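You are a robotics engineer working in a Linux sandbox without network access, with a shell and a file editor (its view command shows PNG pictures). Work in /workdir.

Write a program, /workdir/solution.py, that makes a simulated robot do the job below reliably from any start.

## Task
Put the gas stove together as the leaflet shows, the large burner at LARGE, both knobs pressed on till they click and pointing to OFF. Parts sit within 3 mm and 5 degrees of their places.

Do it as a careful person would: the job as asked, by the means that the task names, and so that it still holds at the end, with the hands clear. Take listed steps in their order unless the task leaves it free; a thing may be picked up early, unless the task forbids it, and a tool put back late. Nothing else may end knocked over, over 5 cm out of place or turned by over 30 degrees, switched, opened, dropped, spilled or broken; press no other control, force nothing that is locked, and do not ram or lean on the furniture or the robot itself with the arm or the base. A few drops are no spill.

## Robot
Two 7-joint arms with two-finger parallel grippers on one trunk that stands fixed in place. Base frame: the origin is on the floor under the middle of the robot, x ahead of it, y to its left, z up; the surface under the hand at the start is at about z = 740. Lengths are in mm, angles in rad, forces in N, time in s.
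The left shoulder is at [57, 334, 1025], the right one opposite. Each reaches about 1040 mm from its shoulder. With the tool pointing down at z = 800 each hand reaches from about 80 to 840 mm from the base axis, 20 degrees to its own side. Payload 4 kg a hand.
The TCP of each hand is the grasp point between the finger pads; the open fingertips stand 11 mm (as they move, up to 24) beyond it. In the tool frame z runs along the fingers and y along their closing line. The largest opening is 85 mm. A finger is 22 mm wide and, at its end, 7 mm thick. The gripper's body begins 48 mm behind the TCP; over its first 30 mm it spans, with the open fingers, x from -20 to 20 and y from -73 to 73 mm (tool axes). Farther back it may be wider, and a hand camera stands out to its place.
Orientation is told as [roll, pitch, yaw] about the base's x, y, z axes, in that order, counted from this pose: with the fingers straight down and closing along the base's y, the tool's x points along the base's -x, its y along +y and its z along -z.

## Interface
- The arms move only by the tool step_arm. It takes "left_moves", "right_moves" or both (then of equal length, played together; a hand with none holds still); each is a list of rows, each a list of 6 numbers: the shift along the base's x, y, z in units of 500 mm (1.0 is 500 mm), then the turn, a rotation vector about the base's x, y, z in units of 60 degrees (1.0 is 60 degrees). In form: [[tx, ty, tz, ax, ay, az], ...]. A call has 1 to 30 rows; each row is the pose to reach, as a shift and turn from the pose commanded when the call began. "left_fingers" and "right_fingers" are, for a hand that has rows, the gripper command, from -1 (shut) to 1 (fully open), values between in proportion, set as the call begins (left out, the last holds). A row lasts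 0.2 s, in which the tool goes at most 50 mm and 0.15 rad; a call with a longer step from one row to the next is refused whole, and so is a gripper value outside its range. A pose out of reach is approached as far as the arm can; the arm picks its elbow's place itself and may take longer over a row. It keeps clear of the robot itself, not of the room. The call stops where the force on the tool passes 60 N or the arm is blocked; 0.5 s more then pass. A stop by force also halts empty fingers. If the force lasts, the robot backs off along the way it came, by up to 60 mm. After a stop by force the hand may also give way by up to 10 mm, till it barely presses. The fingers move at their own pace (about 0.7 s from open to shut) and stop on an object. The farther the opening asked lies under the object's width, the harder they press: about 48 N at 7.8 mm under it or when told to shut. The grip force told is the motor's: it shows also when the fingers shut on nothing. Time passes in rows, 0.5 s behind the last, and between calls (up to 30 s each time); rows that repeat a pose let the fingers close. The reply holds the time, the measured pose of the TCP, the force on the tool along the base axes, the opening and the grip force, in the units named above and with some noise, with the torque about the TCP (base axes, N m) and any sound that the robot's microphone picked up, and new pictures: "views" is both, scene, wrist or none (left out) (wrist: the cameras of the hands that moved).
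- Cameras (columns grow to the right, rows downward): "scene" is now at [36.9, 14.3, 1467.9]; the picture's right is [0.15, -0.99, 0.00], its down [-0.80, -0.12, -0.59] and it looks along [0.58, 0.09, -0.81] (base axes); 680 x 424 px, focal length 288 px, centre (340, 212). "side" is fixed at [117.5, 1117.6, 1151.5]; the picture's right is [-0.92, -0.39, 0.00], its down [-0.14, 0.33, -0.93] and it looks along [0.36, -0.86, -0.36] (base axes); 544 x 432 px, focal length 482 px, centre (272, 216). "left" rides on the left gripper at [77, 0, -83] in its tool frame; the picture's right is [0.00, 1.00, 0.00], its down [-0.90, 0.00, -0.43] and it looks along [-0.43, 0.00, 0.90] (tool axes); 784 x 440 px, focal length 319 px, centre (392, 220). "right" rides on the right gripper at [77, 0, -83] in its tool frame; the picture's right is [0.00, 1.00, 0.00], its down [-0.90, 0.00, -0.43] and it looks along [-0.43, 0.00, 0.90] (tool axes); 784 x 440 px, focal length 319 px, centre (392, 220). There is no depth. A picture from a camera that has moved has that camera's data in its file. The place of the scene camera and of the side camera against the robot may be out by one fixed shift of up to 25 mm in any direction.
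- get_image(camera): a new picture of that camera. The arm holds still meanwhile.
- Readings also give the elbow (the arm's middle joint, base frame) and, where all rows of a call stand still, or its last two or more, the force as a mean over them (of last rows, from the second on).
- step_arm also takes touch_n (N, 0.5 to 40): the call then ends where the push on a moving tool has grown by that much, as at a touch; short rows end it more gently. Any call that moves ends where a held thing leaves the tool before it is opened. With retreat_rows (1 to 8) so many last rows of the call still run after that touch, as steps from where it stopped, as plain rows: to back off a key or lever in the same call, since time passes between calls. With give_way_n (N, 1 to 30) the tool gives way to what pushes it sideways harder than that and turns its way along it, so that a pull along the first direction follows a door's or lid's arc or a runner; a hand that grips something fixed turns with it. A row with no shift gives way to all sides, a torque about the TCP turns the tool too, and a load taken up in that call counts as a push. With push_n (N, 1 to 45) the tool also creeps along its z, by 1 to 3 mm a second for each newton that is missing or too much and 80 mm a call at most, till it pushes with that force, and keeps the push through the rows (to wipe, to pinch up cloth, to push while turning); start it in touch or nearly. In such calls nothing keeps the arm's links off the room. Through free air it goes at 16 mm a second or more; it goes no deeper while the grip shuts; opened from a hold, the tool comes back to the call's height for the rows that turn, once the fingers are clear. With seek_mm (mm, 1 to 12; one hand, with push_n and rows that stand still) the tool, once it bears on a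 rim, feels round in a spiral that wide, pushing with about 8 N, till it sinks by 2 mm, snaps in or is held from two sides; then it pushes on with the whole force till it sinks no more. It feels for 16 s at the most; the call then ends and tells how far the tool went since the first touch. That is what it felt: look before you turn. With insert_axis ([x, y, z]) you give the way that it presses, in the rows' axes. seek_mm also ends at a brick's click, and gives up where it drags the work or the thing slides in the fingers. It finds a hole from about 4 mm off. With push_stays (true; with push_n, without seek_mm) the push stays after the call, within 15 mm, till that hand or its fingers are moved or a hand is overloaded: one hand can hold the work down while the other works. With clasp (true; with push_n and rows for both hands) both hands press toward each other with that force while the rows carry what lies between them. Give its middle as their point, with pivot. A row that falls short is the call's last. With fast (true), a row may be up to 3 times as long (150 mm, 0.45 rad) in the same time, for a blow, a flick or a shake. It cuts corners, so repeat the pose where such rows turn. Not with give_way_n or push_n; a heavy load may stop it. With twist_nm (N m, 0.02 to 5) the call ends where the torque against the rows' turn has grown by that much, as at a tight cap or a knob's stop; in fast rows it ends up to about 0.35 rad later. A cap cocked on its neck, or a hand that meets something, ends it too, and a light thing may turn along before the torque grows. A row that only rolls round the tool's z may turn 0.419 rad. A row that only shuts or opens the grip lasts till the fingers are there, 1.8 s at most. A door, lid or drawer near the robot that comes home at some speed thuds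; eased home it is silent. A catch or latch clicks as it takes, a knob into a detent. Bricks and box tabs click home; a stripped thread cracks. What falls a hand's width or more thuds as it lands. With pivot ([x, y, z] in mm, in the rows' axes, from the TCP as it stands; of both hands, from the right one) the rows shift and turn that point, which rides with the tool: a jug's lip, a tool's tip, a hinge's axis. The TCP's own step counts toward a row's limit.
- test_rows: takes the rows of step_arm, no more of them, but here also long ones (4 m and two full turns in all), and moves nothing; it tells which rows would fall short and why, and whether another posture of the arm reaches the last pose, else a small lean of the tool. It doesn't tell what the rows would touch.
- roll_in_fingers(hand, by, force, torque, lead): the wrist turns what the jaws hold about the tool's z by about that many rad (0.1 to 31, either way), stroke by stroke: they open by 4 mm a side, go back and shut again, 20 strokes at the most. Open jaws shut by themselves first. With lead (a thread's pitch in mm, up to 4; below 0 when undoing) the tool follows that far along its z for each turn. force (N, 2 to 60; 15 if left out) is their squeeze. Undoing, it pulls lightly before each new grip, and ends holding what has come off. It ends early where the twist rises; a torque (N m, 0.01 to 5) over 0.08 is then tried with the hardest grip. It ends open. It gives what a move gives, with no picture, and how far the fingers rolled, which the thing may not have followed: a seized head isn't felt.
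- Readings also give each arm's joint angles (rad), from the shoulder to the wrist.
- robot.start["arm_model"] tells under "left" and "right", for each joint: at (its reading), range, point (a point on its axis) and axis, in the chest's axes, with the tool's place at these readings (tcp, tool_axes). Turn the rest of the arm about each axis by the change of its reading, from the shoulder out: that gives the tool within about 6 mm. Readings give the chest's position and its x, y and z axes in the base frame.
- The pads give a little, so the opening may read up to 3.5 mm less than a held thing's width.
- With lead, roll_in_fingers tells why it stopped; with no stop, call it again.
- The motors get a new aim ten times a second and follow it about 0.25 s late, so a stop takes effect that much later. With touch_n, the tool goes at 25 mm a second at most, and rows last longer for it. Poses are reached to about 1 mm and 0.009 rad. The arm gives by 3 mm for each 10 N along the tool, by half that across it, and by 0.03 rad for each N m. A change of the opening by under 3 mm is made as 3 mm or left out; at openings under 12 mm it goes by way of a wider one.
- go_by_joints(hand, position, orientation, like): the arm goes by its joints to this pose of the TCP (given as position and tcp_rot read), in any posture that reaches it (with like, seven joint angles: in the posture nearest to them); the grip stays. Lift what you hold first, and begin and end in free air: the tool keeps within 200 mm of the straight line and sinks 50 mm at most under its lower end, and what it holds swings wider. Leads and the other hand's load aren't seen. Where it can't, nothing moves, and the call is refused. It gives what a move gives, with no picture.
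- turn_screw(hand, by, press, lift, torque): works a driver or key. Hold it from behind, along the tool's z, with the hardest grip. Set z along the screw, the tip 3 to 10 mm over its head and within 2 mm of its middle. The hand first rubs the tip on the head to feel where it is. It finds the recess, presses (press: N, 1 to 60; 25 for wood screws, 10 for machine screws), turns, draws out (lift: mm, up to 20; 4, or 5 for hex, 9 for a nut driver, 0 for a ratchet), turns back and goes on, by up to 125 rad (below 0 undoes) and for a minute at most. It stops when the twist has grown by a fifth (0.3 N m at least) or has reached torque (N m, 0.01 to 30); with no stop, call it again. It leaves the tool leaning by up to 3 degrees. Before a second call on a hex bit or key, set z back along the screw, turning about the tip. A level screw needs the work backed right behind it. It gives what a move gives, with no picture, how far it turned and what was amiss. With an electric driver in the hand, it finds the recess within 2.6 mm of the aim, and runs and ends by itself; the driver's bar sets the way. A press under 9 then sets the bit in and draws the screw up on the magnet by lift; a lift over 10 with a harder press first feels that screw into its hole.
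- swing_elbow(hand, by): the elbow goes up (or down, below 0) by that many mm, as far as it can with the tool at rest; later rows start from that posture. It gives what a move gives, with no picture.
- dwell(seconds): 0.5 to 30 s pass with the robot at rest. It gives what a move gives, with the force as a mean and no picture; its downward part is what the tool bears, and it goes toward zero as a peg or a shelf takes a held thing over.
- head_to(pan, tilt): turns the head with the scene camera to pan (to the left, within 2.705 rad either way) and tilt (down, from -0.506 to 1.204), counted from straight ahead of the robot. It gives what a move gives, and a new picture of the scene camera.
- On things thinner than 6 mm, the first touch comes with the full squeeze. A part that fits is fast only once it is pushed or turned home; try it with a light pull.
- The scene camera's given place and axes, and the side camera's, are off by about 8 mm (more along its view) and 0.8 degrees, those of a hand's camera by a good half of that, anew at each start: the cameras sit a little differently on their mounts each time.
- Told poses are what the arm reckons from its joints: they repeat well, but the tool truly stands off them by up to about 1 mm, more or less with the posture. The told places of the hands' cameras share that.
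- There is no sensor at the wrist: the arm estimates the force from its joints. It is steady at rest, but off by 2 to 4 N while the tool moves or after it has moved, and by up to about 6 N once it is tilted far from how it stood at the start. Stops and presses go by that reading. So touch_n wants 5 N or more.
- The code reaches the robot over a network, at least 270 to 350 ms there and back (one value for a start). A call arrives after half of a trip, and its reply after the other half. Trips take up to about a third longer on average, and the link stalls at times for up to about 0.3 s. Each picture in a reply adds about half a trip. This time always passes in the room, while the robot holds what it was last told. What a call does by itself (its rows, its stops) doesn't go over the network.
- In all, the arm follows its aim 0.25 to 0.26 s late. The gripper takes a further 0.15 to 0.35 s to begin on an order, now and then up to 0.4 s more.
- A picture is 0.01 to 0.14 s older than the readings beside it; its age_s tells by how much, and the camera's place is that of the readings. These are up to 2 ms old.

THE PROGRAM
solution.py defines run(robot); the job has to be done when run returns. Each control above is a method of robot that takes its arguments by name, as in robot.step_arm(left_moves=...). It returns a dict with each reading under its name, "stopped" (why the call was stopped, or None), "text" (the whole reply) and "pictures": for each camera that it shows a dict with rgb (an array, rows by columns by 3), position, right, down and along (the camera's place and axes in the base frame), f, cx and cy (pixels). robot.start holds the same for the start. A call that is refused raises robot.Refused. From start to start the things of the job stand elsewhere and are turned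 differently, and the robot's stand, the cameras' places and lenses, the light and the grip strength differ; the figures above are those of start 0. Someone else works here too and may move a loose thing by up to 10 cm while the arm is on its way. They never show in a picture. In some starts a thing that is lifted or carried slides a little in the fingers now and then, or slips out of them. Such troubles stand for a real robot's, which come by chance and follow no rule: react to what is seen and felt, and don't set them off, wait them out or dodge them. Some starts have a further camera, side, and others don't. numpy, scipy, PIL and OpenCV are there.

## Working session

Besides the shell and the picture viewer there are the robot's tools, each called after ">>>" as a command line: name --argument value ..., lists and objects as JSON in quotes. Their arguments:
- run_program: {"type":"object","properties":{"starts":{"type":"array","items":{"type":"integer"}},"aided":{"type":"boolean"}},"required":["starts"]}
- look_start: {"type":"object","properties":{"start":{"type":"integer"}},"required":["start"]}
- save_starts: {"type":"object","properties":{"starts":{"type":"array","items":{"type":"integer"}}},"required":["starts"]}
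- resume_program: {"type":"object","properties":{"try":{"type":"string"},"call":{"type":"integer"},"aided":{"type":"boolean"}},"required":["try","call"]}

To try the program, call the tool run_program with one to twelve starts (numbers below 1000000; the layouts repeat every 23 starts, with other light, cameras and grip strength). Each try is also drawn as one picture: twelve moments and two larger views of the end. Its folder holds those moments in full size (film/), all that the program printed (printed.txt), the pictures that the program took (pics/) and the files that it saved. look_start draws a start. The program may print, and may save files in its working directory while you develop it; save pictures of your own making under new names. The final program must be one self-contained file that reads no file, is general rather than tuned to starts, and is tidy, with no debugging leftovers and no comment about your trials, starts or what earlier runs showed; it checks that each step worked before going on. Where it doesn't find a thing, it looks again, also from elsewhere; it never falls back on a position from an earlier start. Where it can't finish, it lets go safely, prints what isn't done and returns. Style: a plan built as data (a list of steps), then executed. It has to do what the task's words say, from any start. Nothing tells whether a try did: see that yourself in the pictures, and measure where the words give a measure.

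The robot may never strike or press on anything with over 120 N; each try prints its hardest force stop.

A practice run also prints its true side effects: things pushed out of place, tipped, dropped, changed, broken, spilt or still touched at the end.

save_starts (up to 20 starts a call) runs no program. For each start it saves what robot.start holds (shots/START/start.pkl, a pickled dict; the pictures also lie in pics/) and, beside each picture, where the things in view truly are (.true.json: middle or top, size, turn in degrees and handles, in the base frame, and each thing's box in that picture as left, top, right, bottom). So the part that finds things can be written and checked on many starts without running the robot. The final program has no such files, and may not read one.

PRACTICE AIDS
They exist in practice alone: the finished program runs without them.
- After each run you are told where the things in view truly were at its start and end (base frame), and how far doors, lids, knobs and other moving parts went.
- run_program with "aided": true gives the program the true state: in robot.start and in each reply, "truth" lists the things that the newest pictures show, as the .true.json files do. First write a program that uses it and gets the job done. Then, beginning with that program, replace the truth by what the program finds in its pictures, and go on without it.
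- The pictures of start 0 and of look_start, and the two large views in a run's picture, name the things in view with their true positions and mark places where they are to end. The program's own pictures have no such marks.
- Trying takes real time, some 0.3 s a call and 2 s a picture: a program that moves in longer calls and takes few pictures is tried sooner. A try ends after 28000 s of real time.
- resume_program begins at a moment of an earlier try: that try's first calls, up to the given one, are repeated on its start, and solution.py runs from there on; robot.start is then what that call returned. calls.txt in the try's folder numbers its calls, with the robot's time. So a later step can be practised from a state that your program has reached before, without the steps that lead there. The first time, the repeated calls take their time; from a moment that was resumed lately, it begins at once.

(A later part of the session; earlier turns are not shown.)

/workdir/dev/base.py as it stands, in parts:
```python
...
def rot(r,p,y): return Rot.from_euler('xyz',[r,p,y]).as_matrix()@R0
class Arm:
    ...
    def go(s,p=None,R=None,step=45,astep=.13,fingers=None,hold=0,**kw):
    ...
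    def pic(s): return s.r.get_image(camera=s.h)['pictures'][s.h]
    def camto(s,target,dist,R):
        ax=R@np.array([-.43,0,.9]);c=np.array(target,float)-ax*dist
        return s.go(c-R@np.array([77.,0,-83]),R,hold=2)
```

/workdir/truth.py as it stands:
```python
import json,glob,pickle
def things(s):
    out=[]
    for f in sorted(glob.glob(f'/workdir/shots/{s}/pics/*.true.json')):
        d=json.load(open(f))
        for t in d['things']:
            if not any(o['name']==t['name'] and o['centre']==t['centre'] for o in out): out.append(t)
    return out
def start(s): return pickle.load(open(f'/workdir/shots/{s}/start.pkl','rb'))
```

View /workdir/pics/m.png

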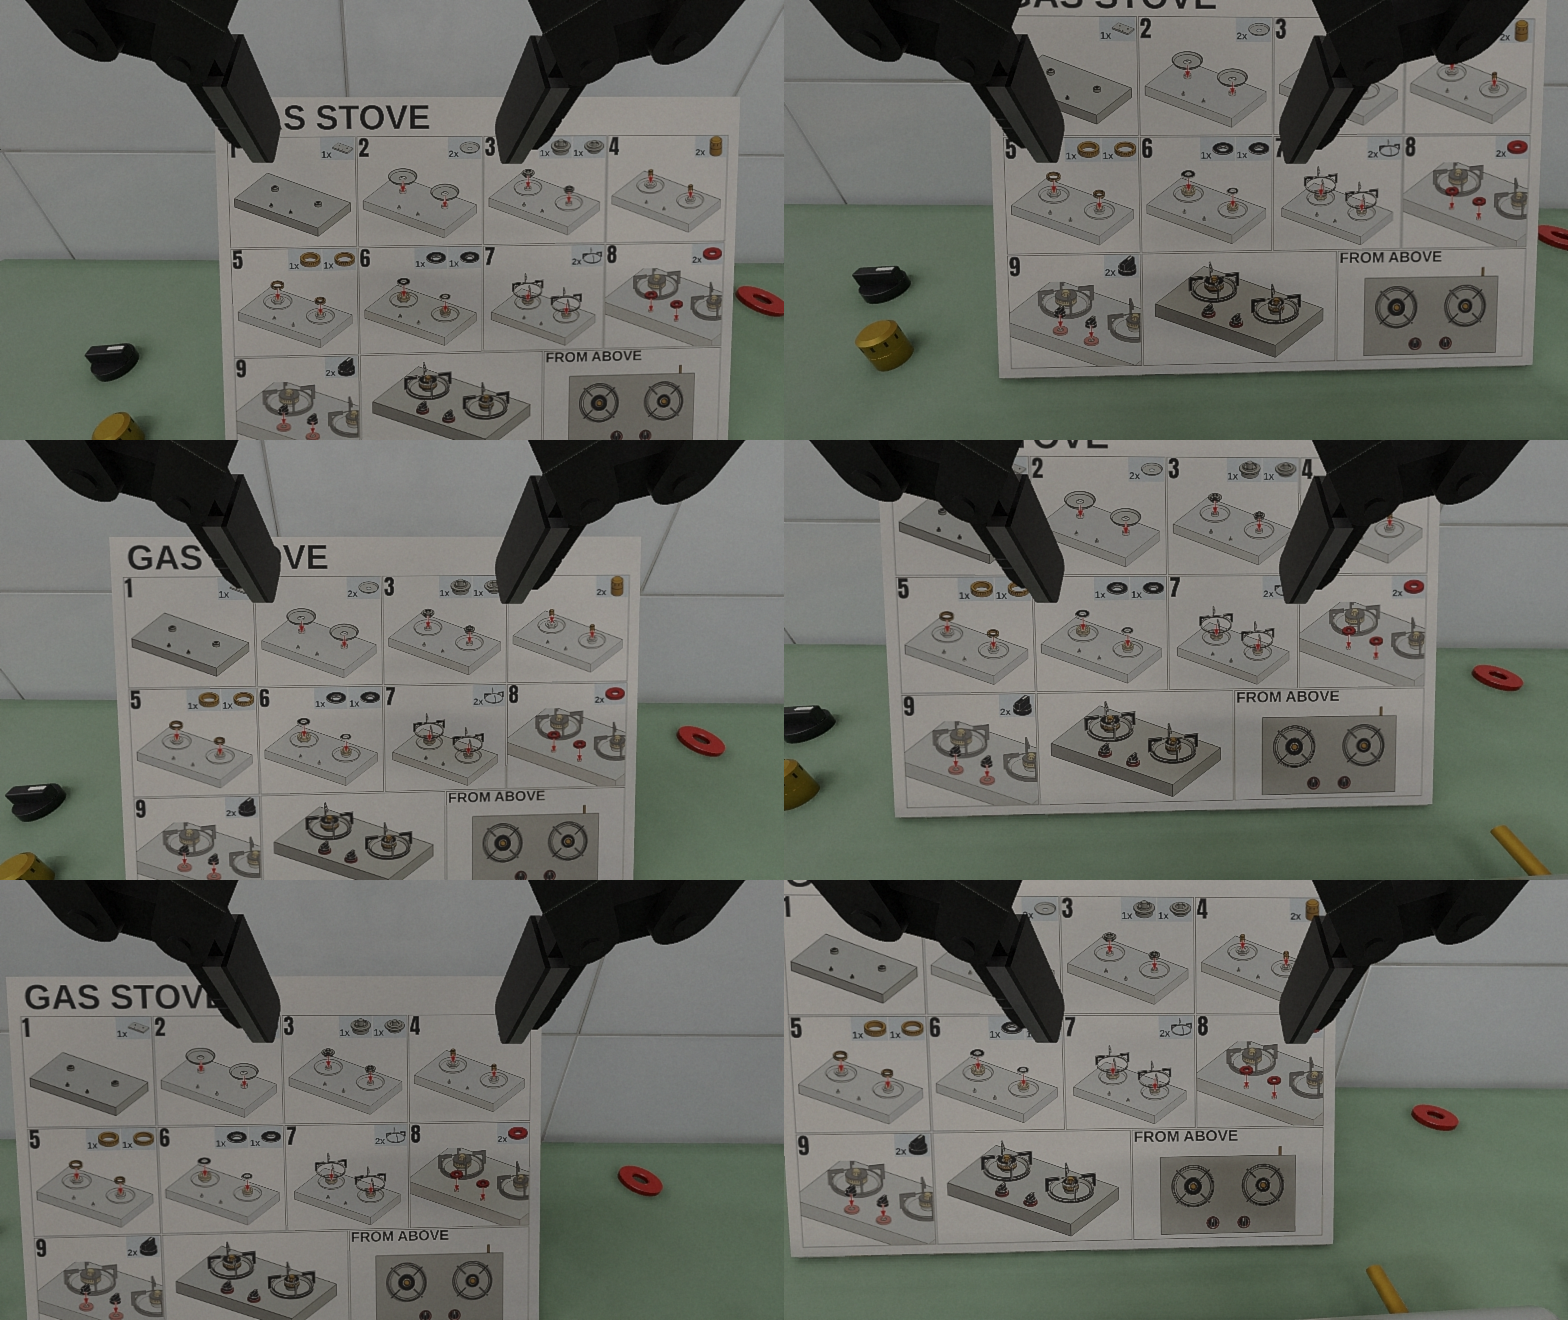

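```bash
cd /workdir; cat > dev/util.py <<'E'
import json,numpy as np,cv2
from PIL import Image
def load(f):
    c=json.load(open(f[:-4]+'.json'));c={k:np.array(v) if isinstance(v,list) else v for k,v in c.items()}
    c['rgb']=np.array(Image.open(f).convert('RGB'));return c
def ray(c,u,v): 
    d=c['along']+c['right']*(u-c['cx'])/c['f']+c['down']*(v-c['cy'])/c['f'];return d/np.linalg.norm(d)
def proj(c,P):
    d=np.asarray(P,float)-c['position'];z=d@c['along']
    return np.stack([c['cx']+c['f']*(d@c['right'])/z,c['cy']+c['f']*(d@c['down'])/z],-1)
def tri(obs):
    A=np.zeros((3,3));b=np.zeros(3)
    for c,u,v in obs:
        d=ray(c,u,v);M=np.eye(3)-np.outer(d,d);A+=M;b+=M@c['position']
    return np.linalg.solve(A,b)
def mosaic(ims,cols,out):
    h=max(i.shape[0] for i in ims);w=max(i.shape[1] for i in ims);rows=-(-len(ims)//cols)
    W=np.zeros((rows*h,cols*w,3),np.uint8)
    for k,i in enumerate(ims):
        if i.ndim==2:i=np.dstack([i]*3)
        W[k//cols*h:k//cols*h+i.shape[0],k%cols*w:k%cols*w+i.shape[1]]=i
    Image.fromarray(W).save(out)
def gam(i,g=.7): return (255*(i/255.)**g).astype(np.uint8)
E
cd dev; python3 -c "
from util import *
d='/workdir/runs/003_start0/pics/'
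a,b,c=[load(d+n+'_left.png') for n in ('007','011','016')]
def f(*p): return tri([(k,784-u,440-v) for k,(u,v) in zip((a,b,c),p)]).round()
print(f((646,315),(545,315),(444,315)))
print(f((454,310),(350,310),(247,310)))
print(f((748,366),(648,364),(549,363)))
print(f((215,378),(111,377),(7,377)))
print(f((683,197),(584,197),(484,197)))
"
```

```text
[751.  -1. 778.]
[749. 152. 786.]
[733. -86. 741.]
[719. 334. 744.]
[805. -33. 854.]
```

```bash
cd /workdir; cat dev/base.py > solution.py; cat >> solution.py <<'E'
def run(robot):
    L=Arm(robot,'left');Rr=Arm(robot,'right')
    Rr.go([450,-450,1050])
    for t in ([751,0,790],[749,150,795],[745,270,795],[800,-20,850],[800,200,850]):
        L.go([L.p[0],L.p[1],960])
        L.camto(np.array(t)+[30,0,40],175,rot(0,-.45,0)); L.pic(); print(L.mp)
    L.go([600,200,980],rot(0,0,0))
    def views(A,t,specs):
        for d,p,y in specs:
            R=rot(0,p,y);ax=R@np.array([-.43,0,.9]);c=np.array(t,float)-ax*d-R@np.array([77.,0,-83])
            A.go([A.p[0],A.p[1],max(A.p[2],900)]);A.go([c[0],c[1],max(900,c[2])],R);A.go(c,R,hold=2);A.pic();print(t,A.mp)
    views(L,[560,240,815],[(140,0,0),(150,-.55,0)])
    views(L,[410,160,815],[(140,.3,0),(150,-.5,0)])
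    views(L,[376,486,747],[(200,.3,0),(200,-.5,0)])
    views(L,[400,628,757],[(150,.3,0),(160,-.6,0)])
    views(L,[446,729,747],[(150,.3,0),(160,-.6,0)])
    views(L,[574,713,745],[(150,.3,0),(160,-.5,0)])
    views(L,[580,484,773],[(220,.44,0),(240,-.5,0)])
    views(L,[812,493,754],[(160,.3,0)])
    L.go([L.p[0],L.p[1],950])
    views(Rr,[857,-116,757],[(170,0,0.3)])
    views(Rr,[907,-290,744],[(150,0,0),(160,-.5,0)])
    views(Rr,[366,-443,757],[(150,.3,0),(160,-.6,0)])
    Rr.go([Rr.p[0],Rr.p[1],950])
E
```

```text
(no output)
```

>>> run_program --starts '[0]'

```text
start 0: the program ran to its end; ended at 151 s after 99 calls; force stops 0; side effects: none; picture: runs/004_start0/film.png
truly, at the start (base frame, mm): gas stove middle [509.0, 102.0, 785.0], turned -87.0 degrees; drip tray middle [376.0, 486.0, 747.0], turned -92.0 degrees; large burner cup middle [400.0, 628.0, 757.0], turned -108.0 degrees; large flame ring middle [482.0, -455.0, 747.0], turned -86.0 degrees; centre burner middle [736.0, 430.0, 757.0], turned 128.0 degrees; pan support middle [580.0, 484.0, 773.0], turned -89.0 degrees; large burner lid middle [574.0, 713.0, 745.0], turned 147.0 degrees; knob ring middle [577.0, 609.0, 744.0], turned -96.0 degrees; drip tray middle [418.0, -269.0, 747.0], turned -82.0 degrees; small burner cup middle [366.0, -443.0, 757.0], turned -152.0 degrees; small flame ring middle [446.0, 729.0, 747.0], turned 17.0 degrees; centre burner middle [857.0, -116.0, 757.0], turned 90.0 degrees; pan support middle [629.0, -308.0, 773.0], turned -90.0 degrees; small burner lid middle [590.0, -511.0, 745.0], turned 155.0 degrees; knob ring middle [907.0, -290.0, 744.0], turned 50.0 degrees; stove knob middle [812.0, 493.0, 754.0], turned -174.0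 degrees
truly, at the end (base frame, mm): gas stove middle [509.0, 102.0, 785.0], turned -87.0 degrees; drip tray middle [376.0, 486.0, 747.0], turned -92.0 degrees; large burner cup middle [400.0, 628.0, 757.0], turned -108.0 degrees; large flame ring middle [482.0, -455.0, 747.0], turned -86.0 degrees; centre burner middle [736.0, 430.0, 757.0], turned 128.0 degrees; pan support middle [580.0, 484.0, 773.0], turned -89.0 degrees; large burner lid middle [574.0, 713.0, 745.0], turned 147.0 degrees; knob ring middle [577.0, 609.0, 744.0], turned -96.0 degrees; drip tray middle [418.0, -269.0, 747.0], turned -82.0 degrees; small burner cup middle [366.0, -443.0, 757.0], turned -152.0 degrees; small flame ring middle [446.0, 729.0, 747.0], turned 17.0 degrees; centre burner middle [857.0, -116.0, 757.0], turned 90.0 degrees; pan support middle [629.0, -308.0, 773.0], turned -90.0 degrees; small burner lid middle [590.0, -511.0, 745.0], turned 155.0 degrees; knob ring middle [907.0, -290.0, 744.0], turned 50.0 degrees; stove knob middle [812.0, 493.0, 754.0], turned -174.0 degrees
[ 7.500e+02 -1.000e-01  8.977e+02]
[747.9 150.  902.6]
[744.2 269.7 902.9]
[799.  -20.  957.6]
[799.2 199.8 958. ]
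[560, 240, 815] [576.7 240.  857.5]
[560, 240, 815] [543.6 239.8 866.3]
[410, 160, 815] [439.1 159.6 850.8]
[410, 160, 815] [396.1 159.9 866.1]
[376, 486, 747] [396.  485.9 841.8]
[376, 486, 747] [323.1 486.6 882.8]
[400, 628, 757] [428.1 629.1 857.8]
[400, 628, 757] [373.3 628.7 867.2]
[446, 729, 747] [445.1 699.4 847.9]
[446, 729, 747] [389.9 699.4 948.4]
[574, 713, 745] [518.9 685.6 936.6]
[574, 713, 745] [470.6 685.1 948.2]
[580, 484, 773] [ 530.7  456.4 1030.4]
[580, 484, 773] [ 411.   457.1 1041.4]
[812, 493, 754] [748.1 465.4 974.1]
[857, -116, 757] [ 743.8 -210.6  870. ]
[907, -290, 744] [ 753.6 -245.5  837.6]
[907, -290, 744] [ 719.4 -245.7  842.8]
[366, -443, 757] [ 227.6 -398.2  845.1]
[366, -443, 757] [ 198.7 -398.6  941.3]
```

```bash
cd /workdir; sed -n 35,60p runs/004_start0/calls.txt | tr '\n' ';'; cd dev; python3 -c "
from util import *
import glob
fs=sorted(glob.glob('/workdir/runs/004_start0/pics/*.png'))[4:]
print(len(fs))
ims=[gam(load(f)['rgb'][::-1,::-1]) for f in fs]
mosaic([cv2.resize(i[130:440,150:634],None,fx=1.5,fy=1.5,interpolation=cv2.INTER_CUBIC) for i in ims[:5]],2,'/workdir/pics/m.png')
mosaic([cv2.resize(i[110:370,212:572],None,fx=1.4,fy=1.4,interpolation=cv2.INTER_CUBIC) for i in ims[5:14]],3,'/workdir/pics/m2.png')
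"
```

```text
35 52.8 s step_arm;36 54.5 s step_arm;37 54.9 s get_image;38 56.4 s step_arm;39 58.7 s step_arm;40 60.0 s step_arm;41 60.3 s get_image;42 61.8 s step_arm;43 64.1 s step_arm;44 66.0 s step_arm;45 66.3 s get_image;46 68.0 s step_arm;47 70.2 s step_arm;48 71.9 s step_arm;49 72.2 s get_image;50 73.7 s step_arm;51 76.0 s step_arm;52 77.8 s step_arm;53 78.1 s get_image;54 79.7 s step_arm;55 82.0 s step_arm;56 83.1 s step_arm;57 83.4 s get_image;58 85.2 s step_arm;59 87.5 s step_arm;60 89.3 s step_arm;25
```

View /workdir/pics/m.png

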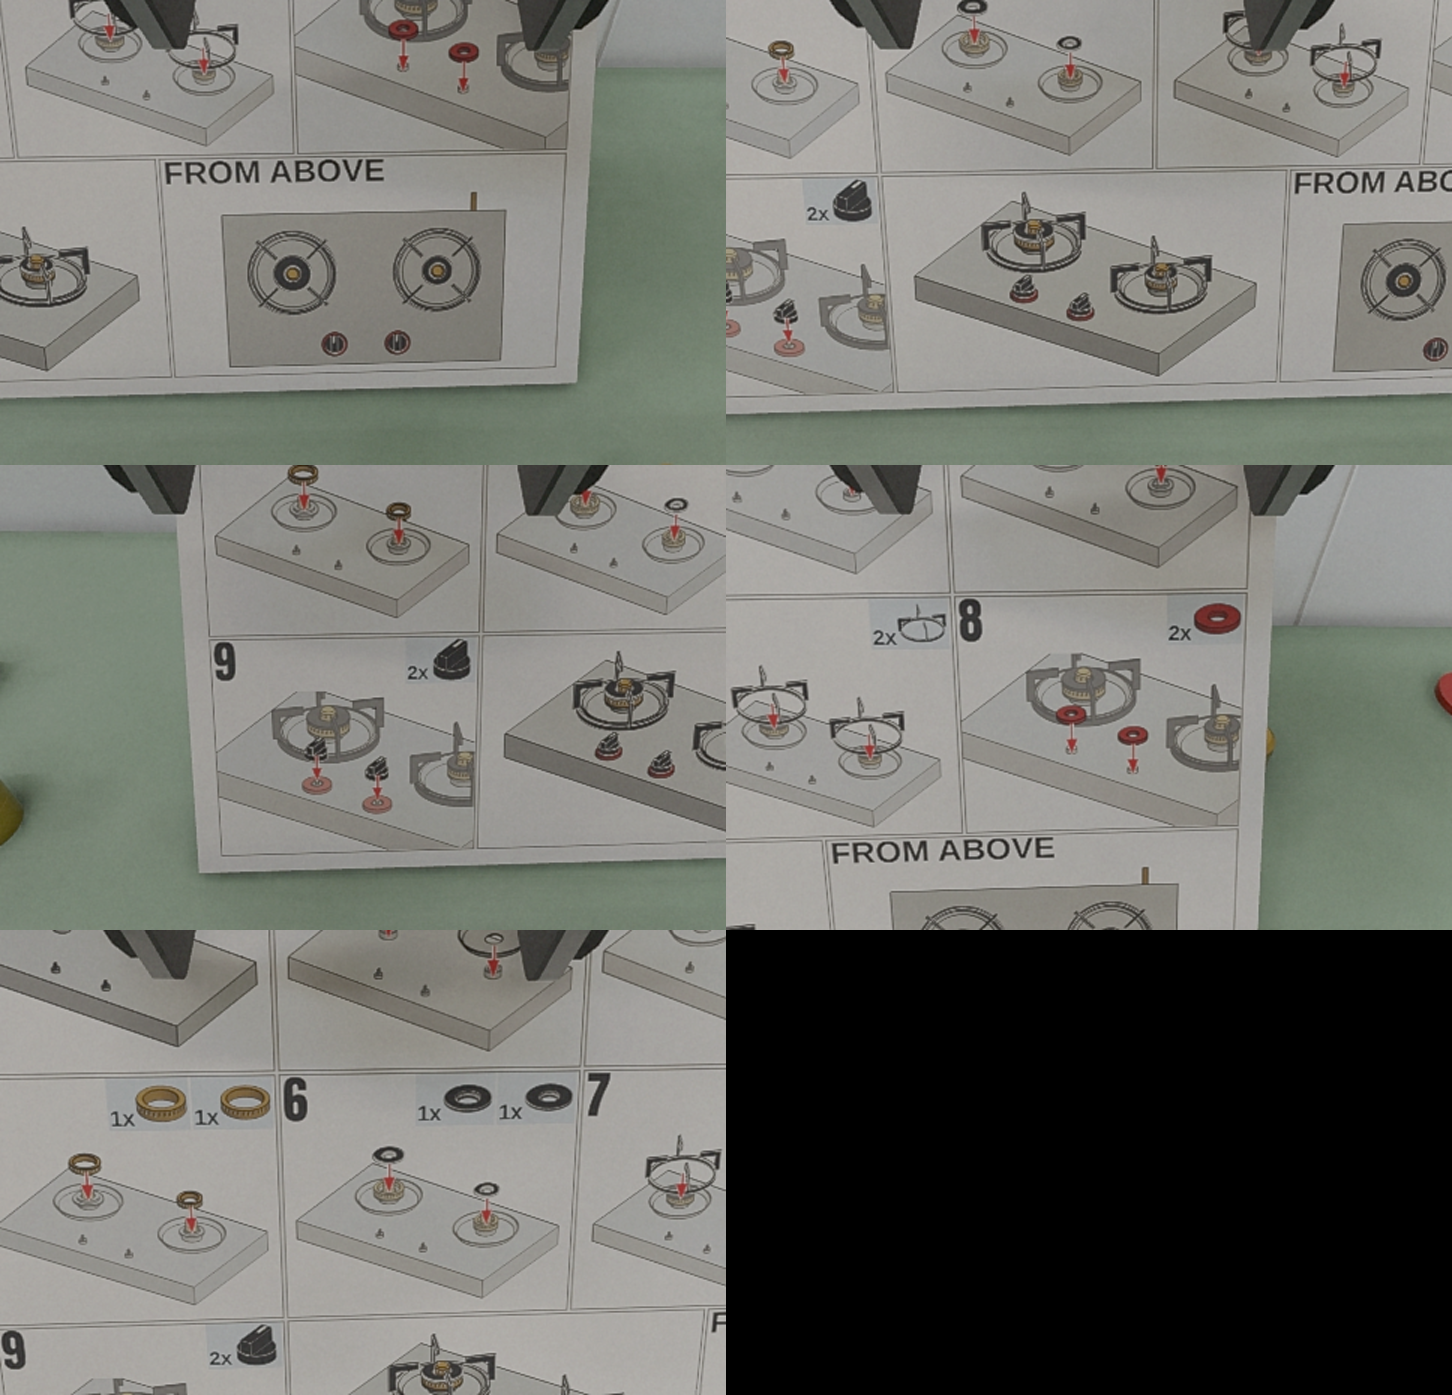

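View /workdir/pics/m2.png

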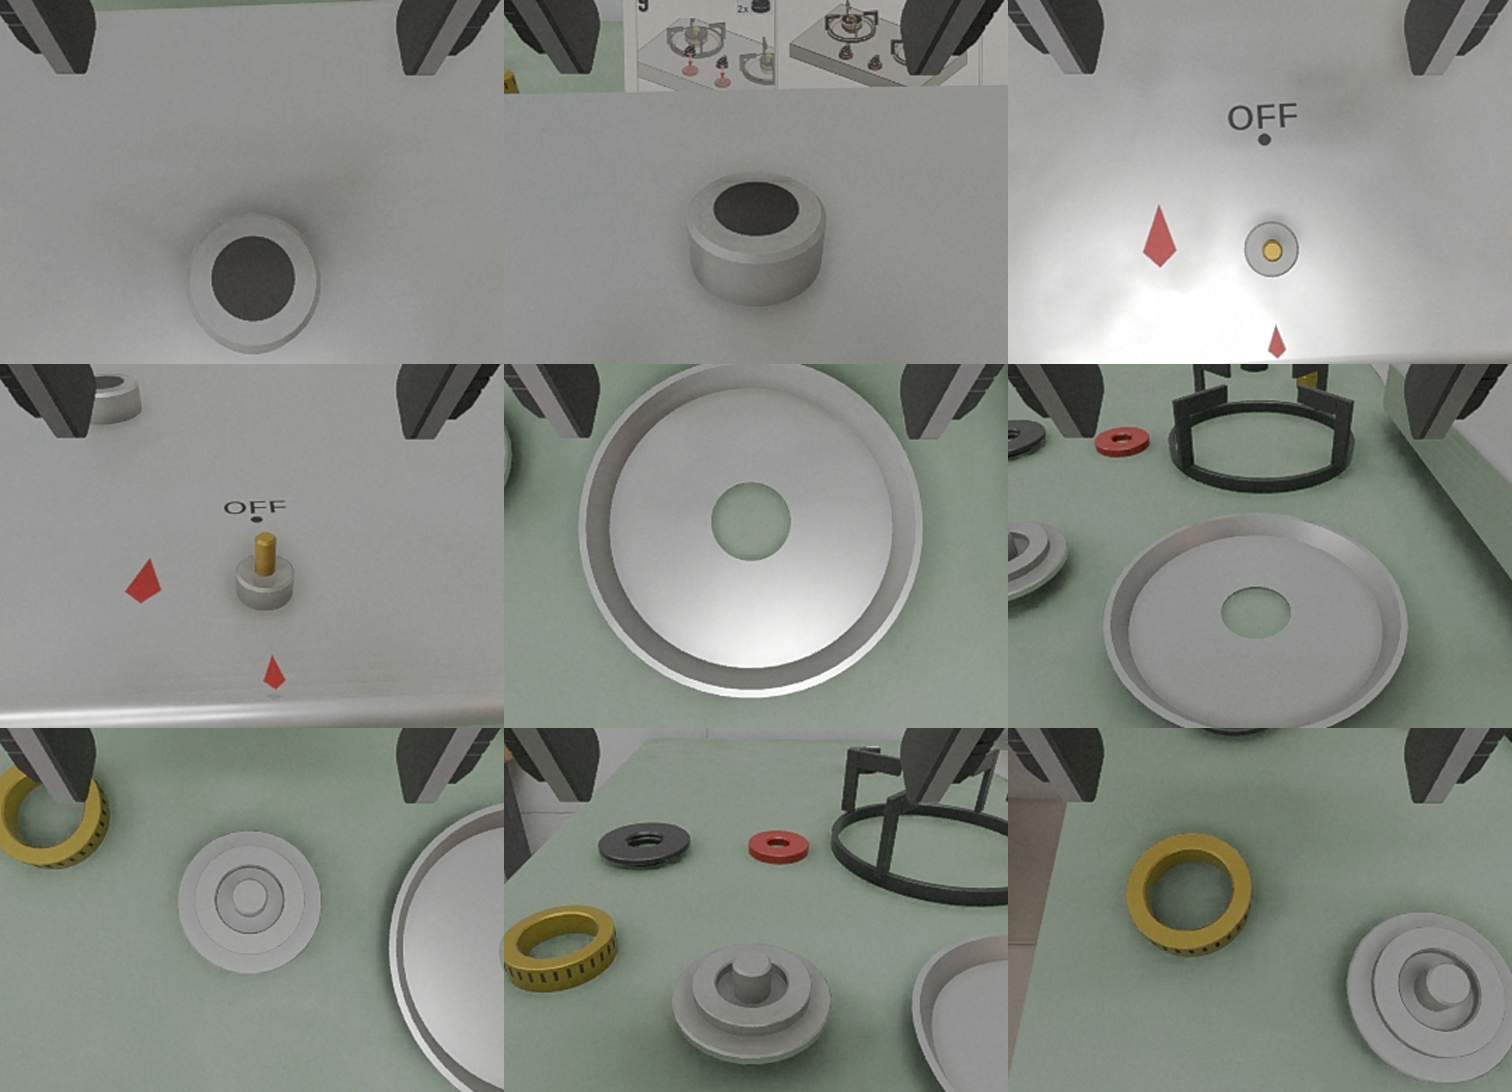

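```bash
cd /workdir/dev; python3 -c "
from util import *
import glob
fs=sorted(glob.glob('/workdir/runs/004_start0/pics/*.png'))[4:]
ims=[gam(load(f)['rgb'][::-1,::-1]) for f in fs]
for i,f in enumerate(fs): print(i,f[-14:],load(f)['position'],load(f)['along'])
mosaic([cv2.resize(i[60:400,132:652],None,fx=1,fy=1,interpolation=cv2.INTER_CUBIC) for i in ims[14:]],3,'/workdir/pics/m2.png')
"
```

```text
0 s/005_left.png [ 6.451e+02 -4.000e-01  9.396e+02] [ 0.7797  0.0025 -0.6261]
1 s/008_left.png [643.4 150.  944.9] [ 0.7802 -0.0012 -0.6256]
2 s/012_left.png [639.6 270.4 944.6] [ 0.7806 -0.0015 -0.625 ]
3 s/016_left.png [694.3 -19.5 999.7] [ 0.7804 -0.0011 -0.6253]
4 s/019_left.png [694.7 199.6 999.9] [ 0.7804 -0.0017 -0.6253]
5 s/025_left.png [500.8 240.1 940.9] [ 4.303e-01  4.000e-04 -9.027e-01]
6 s/030_left.png [435.4 239.8 897.4] [ 0.8397 -0.0013 -0.543 ]
7 s/036_left.png [390.6 159.6 952.5] [ 0.1487  0.0017 -0.9889]
8 s/041_left.png [289.5 159.9 902.5] [ 0.812   0.0022 -0.5837]
9 s/046_left.png [347.9 485.9 943.6] [ 1.465e-01  3.000e-04 -9.892e-01]
10 s/051_left.png [216.3 486.8 919.4] [ 0.8108 -0.0018 -0.5854]
11 s/056_left.png [380.  629.2 960. ] [ 0.145  -0.0019 -0.9894]
12 s/061_left.png [263.5 629.2 893.2] [ 0.8644 -0.0032 -0.503 ]
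13 s/066_left.png [373.  699.2 934. ] [ 3.921e-01 -5.000e-04 -9.199e-01]
14 s/071_left.png [277.5 699.  945.2] [ 0.9637  0.0036 -0.2669]
15 s/076_left.png [ 426.8  684.1 1001.8] [ 0.6142  0.0087 -0.7891]
16 s/081_left.png [359.9 683.6 926.9] [ 0.994   0.0129 -0.108 ]
17 s/086_left.png [ 448.8  454.9 1107.8] [ 0.4957  0.0105 -0.8685]
18 s/091_left.png [ 300.5  455.7 1021. ] [ 0.9937  0.0103 -0.111 ]
19 s/096_left.png [ 654.9  464.4 1037.6] [ 0.6277  0.0072 -0.7784]
20 /102_right.png [ 667.9 -225.2  952.4] [ 0.4247  0.0875 -0.9011]
21 /107_right.png [ 676.3 -256.2  919.8] [ 0.4331  0.0658 -0.899 ]
22 /111_right.png [ 612.2 -256.   878.1] [ 0.8113  0.0637 -0.5812]
23 /116_right.png [ 178.4 -409.2  946.3] [ 0.1485  0.0697 -0.9864]
24 /121_right.png [ 108.  -409.5 1008.4] [ 0.5885  0.0682 -0.8056]
```

View /workdir/pics/m2.png

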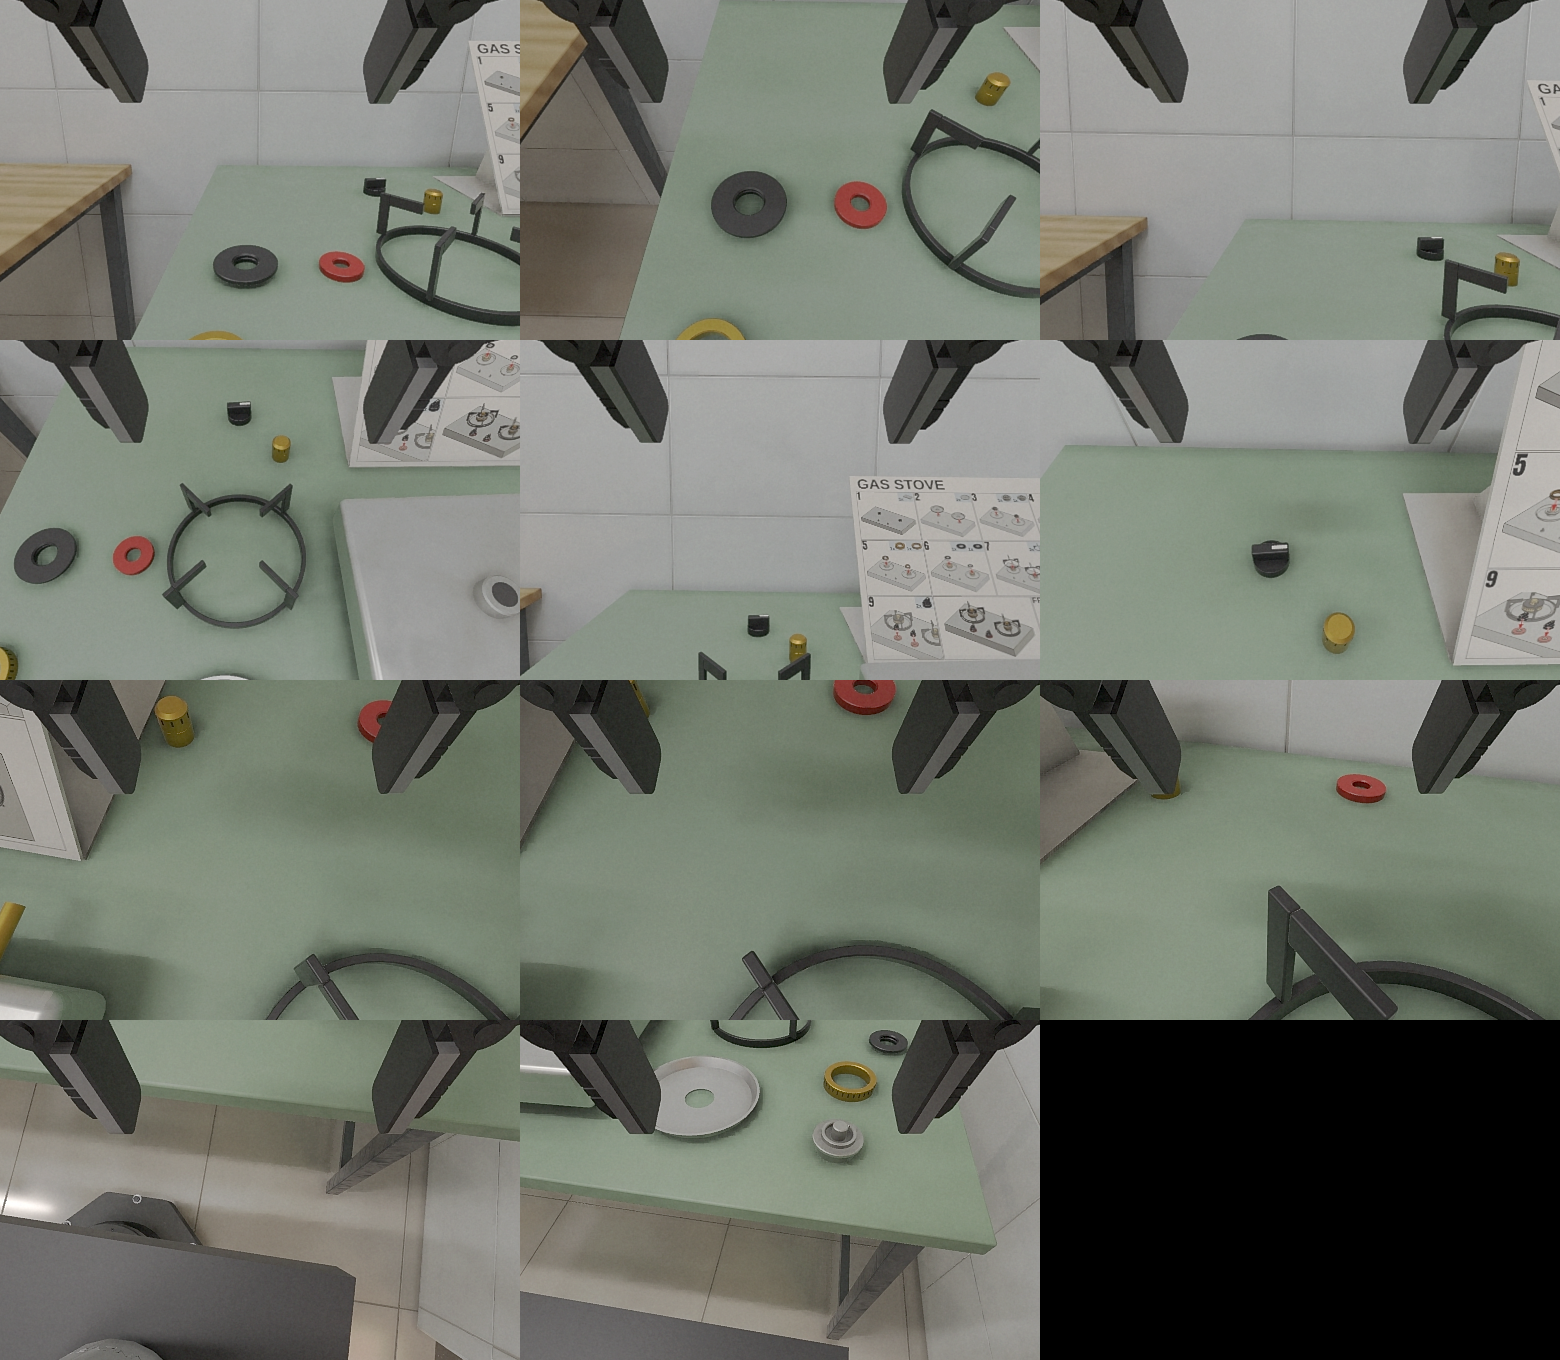

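```bash
cd /workdir/dev; cat >> util.py <<'E'
def ortho(c,z,x0,x1,y0,y1,res):
    X,Y=np.meshgrid(np.arange(x1,x0,-res),np.arange(y1,y0,-res),indexing='ij')
    uv=proj(c,np.stack([X,Y,np.full_like(X,z)],-1).astype(float)).astype(np.float32)
    return cv2.remap(c['rgb'],uv[...,0]-.5,uv[...,1]-.5,cv2.INTER_LINEAR)
E
python3 -c "
from util import *
import sys;sys.path.append('..')
from truth import *
from base import rot
ims=[]
for s in range(23):
    S=start(s);c=S['pictures']['scene'];c={k:np.array(v) if isinstance(v,list) else v for k,v in c.items()}
    o=gam(ortho(c,740,150.,1250.,-900.,900.,4.6)).copy();cv2.putText(o,str(s),(5,20),0,.7,(255,0,0),2);ims.append(o)
    if s<8:
      for h in ('left','right'):
        c=S['pictures'][h];R=rot(*S[h+'_tcp_rot'])
        print(s,h,(R.T@(c['position']-S[h+'_position'])).round(1),(R.T@c['along']).round(4),(R.T@c['right']).round(4))
mosaic(ims,4,'/workdir/pics/m.png')
"
```

```text
0 left [ 75.9   0.4 -82.9] [-0.4319 -0.0011  0.902 ] [-1.0e-04  1.0e+00  1.1e-03]
0 right [ 76.9   1.2 -83. ] [-0.4315 -0.0017  0.9022] [-9.0e-04  1.0e+00  1.4e-03]
1 left [ 76.1  -0.1 -83.2] [-4.300e-01  7.000e-04  9.029e-01] [-2.e-04  1.e+00 -9.e-04]
1 right [ 76.9   1.6 -83. ] [-4.301e-01  3.000e-04  9.027e-01] [-5.e-04  1.e+00 -6.e-04]
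2 left [ 76.2   0.3 -83.1] [-0.4322  0.      0.9017] [-2.e-04  1.e+00 -1.e-04]
2 right [ 76.9   1.5 -82.7] [-4.318e-01 -5.000e-04  9.019e-01] [-9.e-04  1.e+00  1.e-04]
3 left [ 76.1   0.2 -83.3] [-0.4303  0.0011  0.9026] [2.8e-03 1.0e+00 1.0e-04]
3 right [ 76.8   1.1 -82.9] [-0.4305  0.001   0.9026] [ 2.e-03  1.e+00 -2.e-04]
4 left [ 76.    0.3 -83.4] [-4.285e-01 -2.000e-04  9.035e-01] [-1.7e-03  1.0e+00 -6.0e-04]
4 right [ 77.4   1.5 -82.8] [-0.4297  0.0011  0.903 ] [-6.0e-04  1.0e+00 -1.6e-03]
5 left [ 76.2  -0.2 -83. ] [-4.312e-01  2.000e-04  9.023e-01] [-1.2e-03  1.0e+00 -8.0e-04]
5 right [ 77.3   1.3 -82.7] [-4.317e-01 -3.000e-04  9.020e-01] [-5.e-04  1.e+00  1.e-04]
6 left [ 76.    0.6 -83.3] [-4.292e-01 -2.000e-04  9.032e-01] [-1.5e-03  1.0e+00 -6.0e-04]
6 right [ 77.    1.4 -82.6] [-4.296e-01  6.000e-04  9.029e-01] [-9.0e-04  1.0e+00 -1.2e-03]
7 left [ 76.2   0.1 -83.1] [-4.320e-01 -4.000e-04  9.018e-01] [-4.e-04  1.e+00  2.e-04]
7 right [ 76.8   1.2 -83.1] [-4.311e-01  5.000e-04  9.023e-01] [-4.e-04  1.e+00 -6.e-04]
```

View /workdir/pics/m.png

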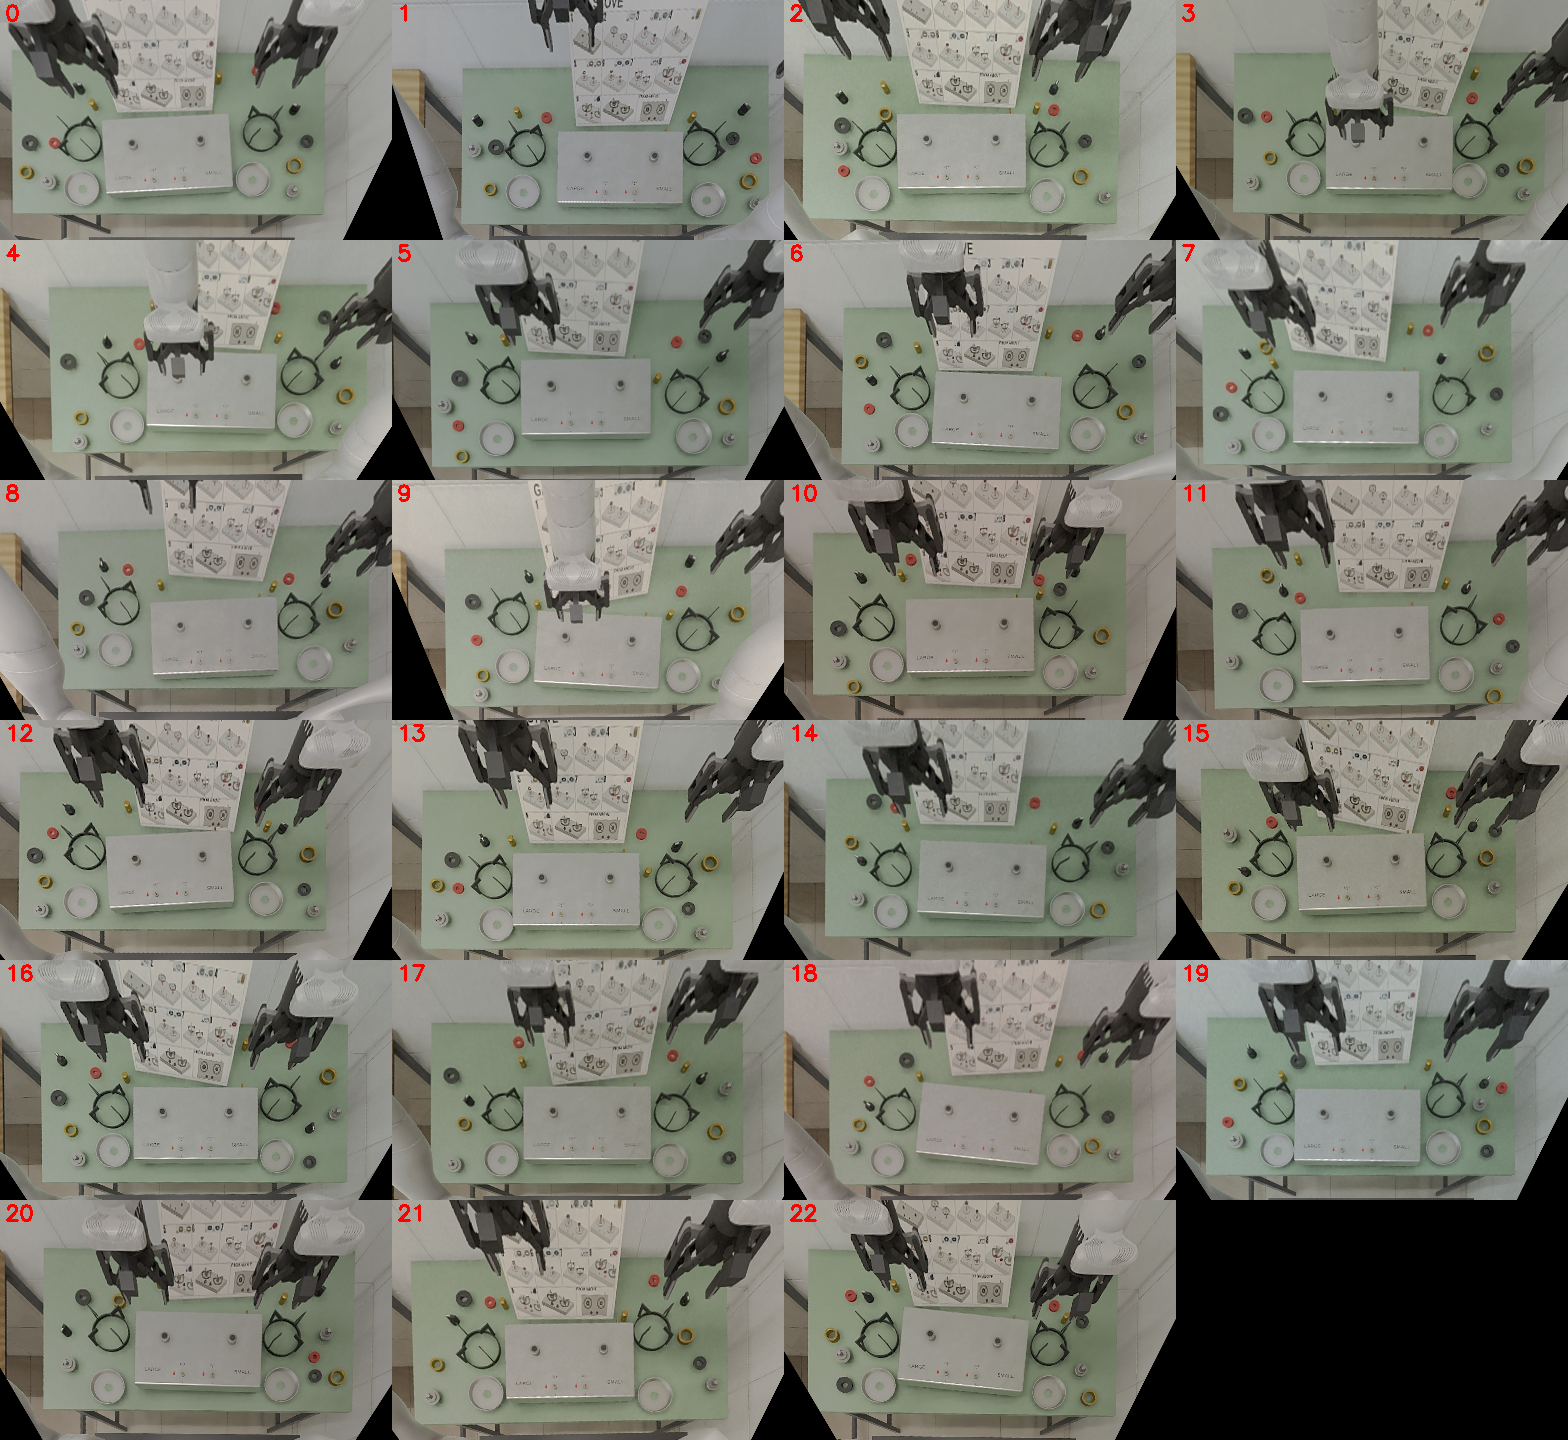

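```bash
cd /workdir; cat > dev/base.py <<'E'
import numpy as np, cv2, pickle
from scipy.spatial.transform import Rotation as Rot
np.set_printoptions(precision=2,suppress=True,linewidth=200)
R0=np.diag([-1.,1,-1])
def rot(r,p,y): return Rot.from_euler('xyz',[r,p,y]).as_matrix()@R0
LOG=[]
def save(): pickle.dump(LOG,open('log.pkl','wb'))
class Arm:
    def __init__(s,robot,h):
        s.r=robot;s.h=h;s.take(robot.start)
    def take(s,rep):
        s.rep=rep
        if s.h+'_position' in rep:
            s.p=np.array(rep[s.h+'_position'],float);s.R=rot(*rep[s.h+'_tcp_rot']);s.w=rep[s.h+'_grip_width'];s.F=np.array(rep.get(s.h+'_mean force',rep[s.h+'_ft_force']));s.q=np.array(rep[s.h+'_joint angles'])
    def go(s,p=None,R=None,step=45,astep=.13,w=None,hold=0,quiet=False,**kw):
        p=s.p if p is None else np.array(p,float);R=s.R if R is None else R
        d=p-s.p;v=Rot.from_matrix(R@s.R.T).as_rotvec()
        n=max(1,int(np.ceil(max(np.linalg.norm(d)/step,np.linalg.norm(v)/astep))))
        if n+hold>30:
            s.go(s.p+d/2,Rot.from_rotvec(v/2).as_matrix()@s.R,step,astep,w);return s.go(p,R,step,astep,w,hold,**kw)
        rows=[list(np.r_[d/500,v/(np.pi/3)]*min(1,(i+1)/n)) for i in range(n+hold)]
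        a={s.h+'_moves':[[float(x) for x in r] for r in rows]}
        if w is not None:a[s.h+'_fingers']=float(np.clip(w/42.5-1,-1,1))
        rep=s.r.step_arm(**a,**kw);s.take(rep)
        e=np.linalg.norm(p-s.p);ea=np.linalg.norm(Rot.from_matrix(R@s.R.T).as_rotvec())
        if (rep['stopped'] or e>3 or ea>.02) and not quiet: print('OFF',s.h,p,s.p,round(ea,3),rep['stopped'],s.q,extra(rep))
        return rep
    def pic(s,tag=''):
        rep=s.r.get_image(camera=s.h);c=dict(rep['pictures'][s.h]);s.take(rep)
        c.update(h=s.h,p=s.p.copy(),R=s.R.copy(),w=s.w,q=s.q,tag=tag,keys=list(rep));LOG.append(c);return c
    def camto(s,target,dist,R,**kw):
        ax=R@np.array([-.43,0,.9]);c=np.array(target,float)-ax*dist
        return s.go(c-R@np.array([77.,0,-83]),R,hold=2,**kw)
def extra(rep): return [l for l in rep['text'].split('\n') if not l.startswith(('left_','right_','chest','head','clock'))]
E
cat dev/base.py > solution.py; cat >> solution.py <<'E'
def run(robot):
    L=Arm(robot,'left');Rr=Arm(robot,'right')
    Rr.go([400,-480,1050],rot(0,0,-.5))
    for A,t,sg in ((L,[480,200,810],1),(Rr,[480,0,810],-1)):
        for yaw,d,p in ((0,220,0),(0,300,0.2),(.8,220,0),(1.6,220,0),(1.6,300,.2),(2.4,220,0),(3.1,220,0),(3.1,300,.2),(1.6,220,-.3),(0.2,220,-.4)):
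            A.camto(t,d,rot(0,p,sg*yaw));A.pic('cal');print(A.h,A.p,A.q)
        A.go([400,sg*480,1050],rot(0,0,sg*.5))
    # gripper seen from the other hand
    L.go([560,120,1030],rot(0,0,0))
    Rr.go([450,-200,1050],rot(0,0,0))
    Rr.camto([560,120,1100],330,rot(0,-1.12,.8))
    for yaw in (.8,.8+np.pi/2):
        L.go(R=rot(0,0,yaw))
        for w in (85,70,55,40,25,12,0):
            L.go(w=w,hold=6);L.pic('own');c=Rr.pic('grip');c['op']=L.p.copy();c['oR']=L.R.copy();c['ow']=L.w;print(w,L.w,L.rep.get('left_grasp_force'))
    Rr.go([450,-300,1050],rot(0,0,0))
    L.go([500,400,1000],rot(0,0,.8));L.go([690,600,800],rot(0,0,.5))
    for w in (85,70,55,40,25,12,0):
        L.go([690,600,775],w=w,hold=6)
        rep=L.go([690,600,740],step=2,touch_n=6,quiet=True);print('touch',L.w,L.p,L.F,rep['stopped'],extra(rep))
        L.go(hold=2);print('  after',L.p,L.F)
    L.go([690,600,900]);save()
E
```

```text
(no output)
```

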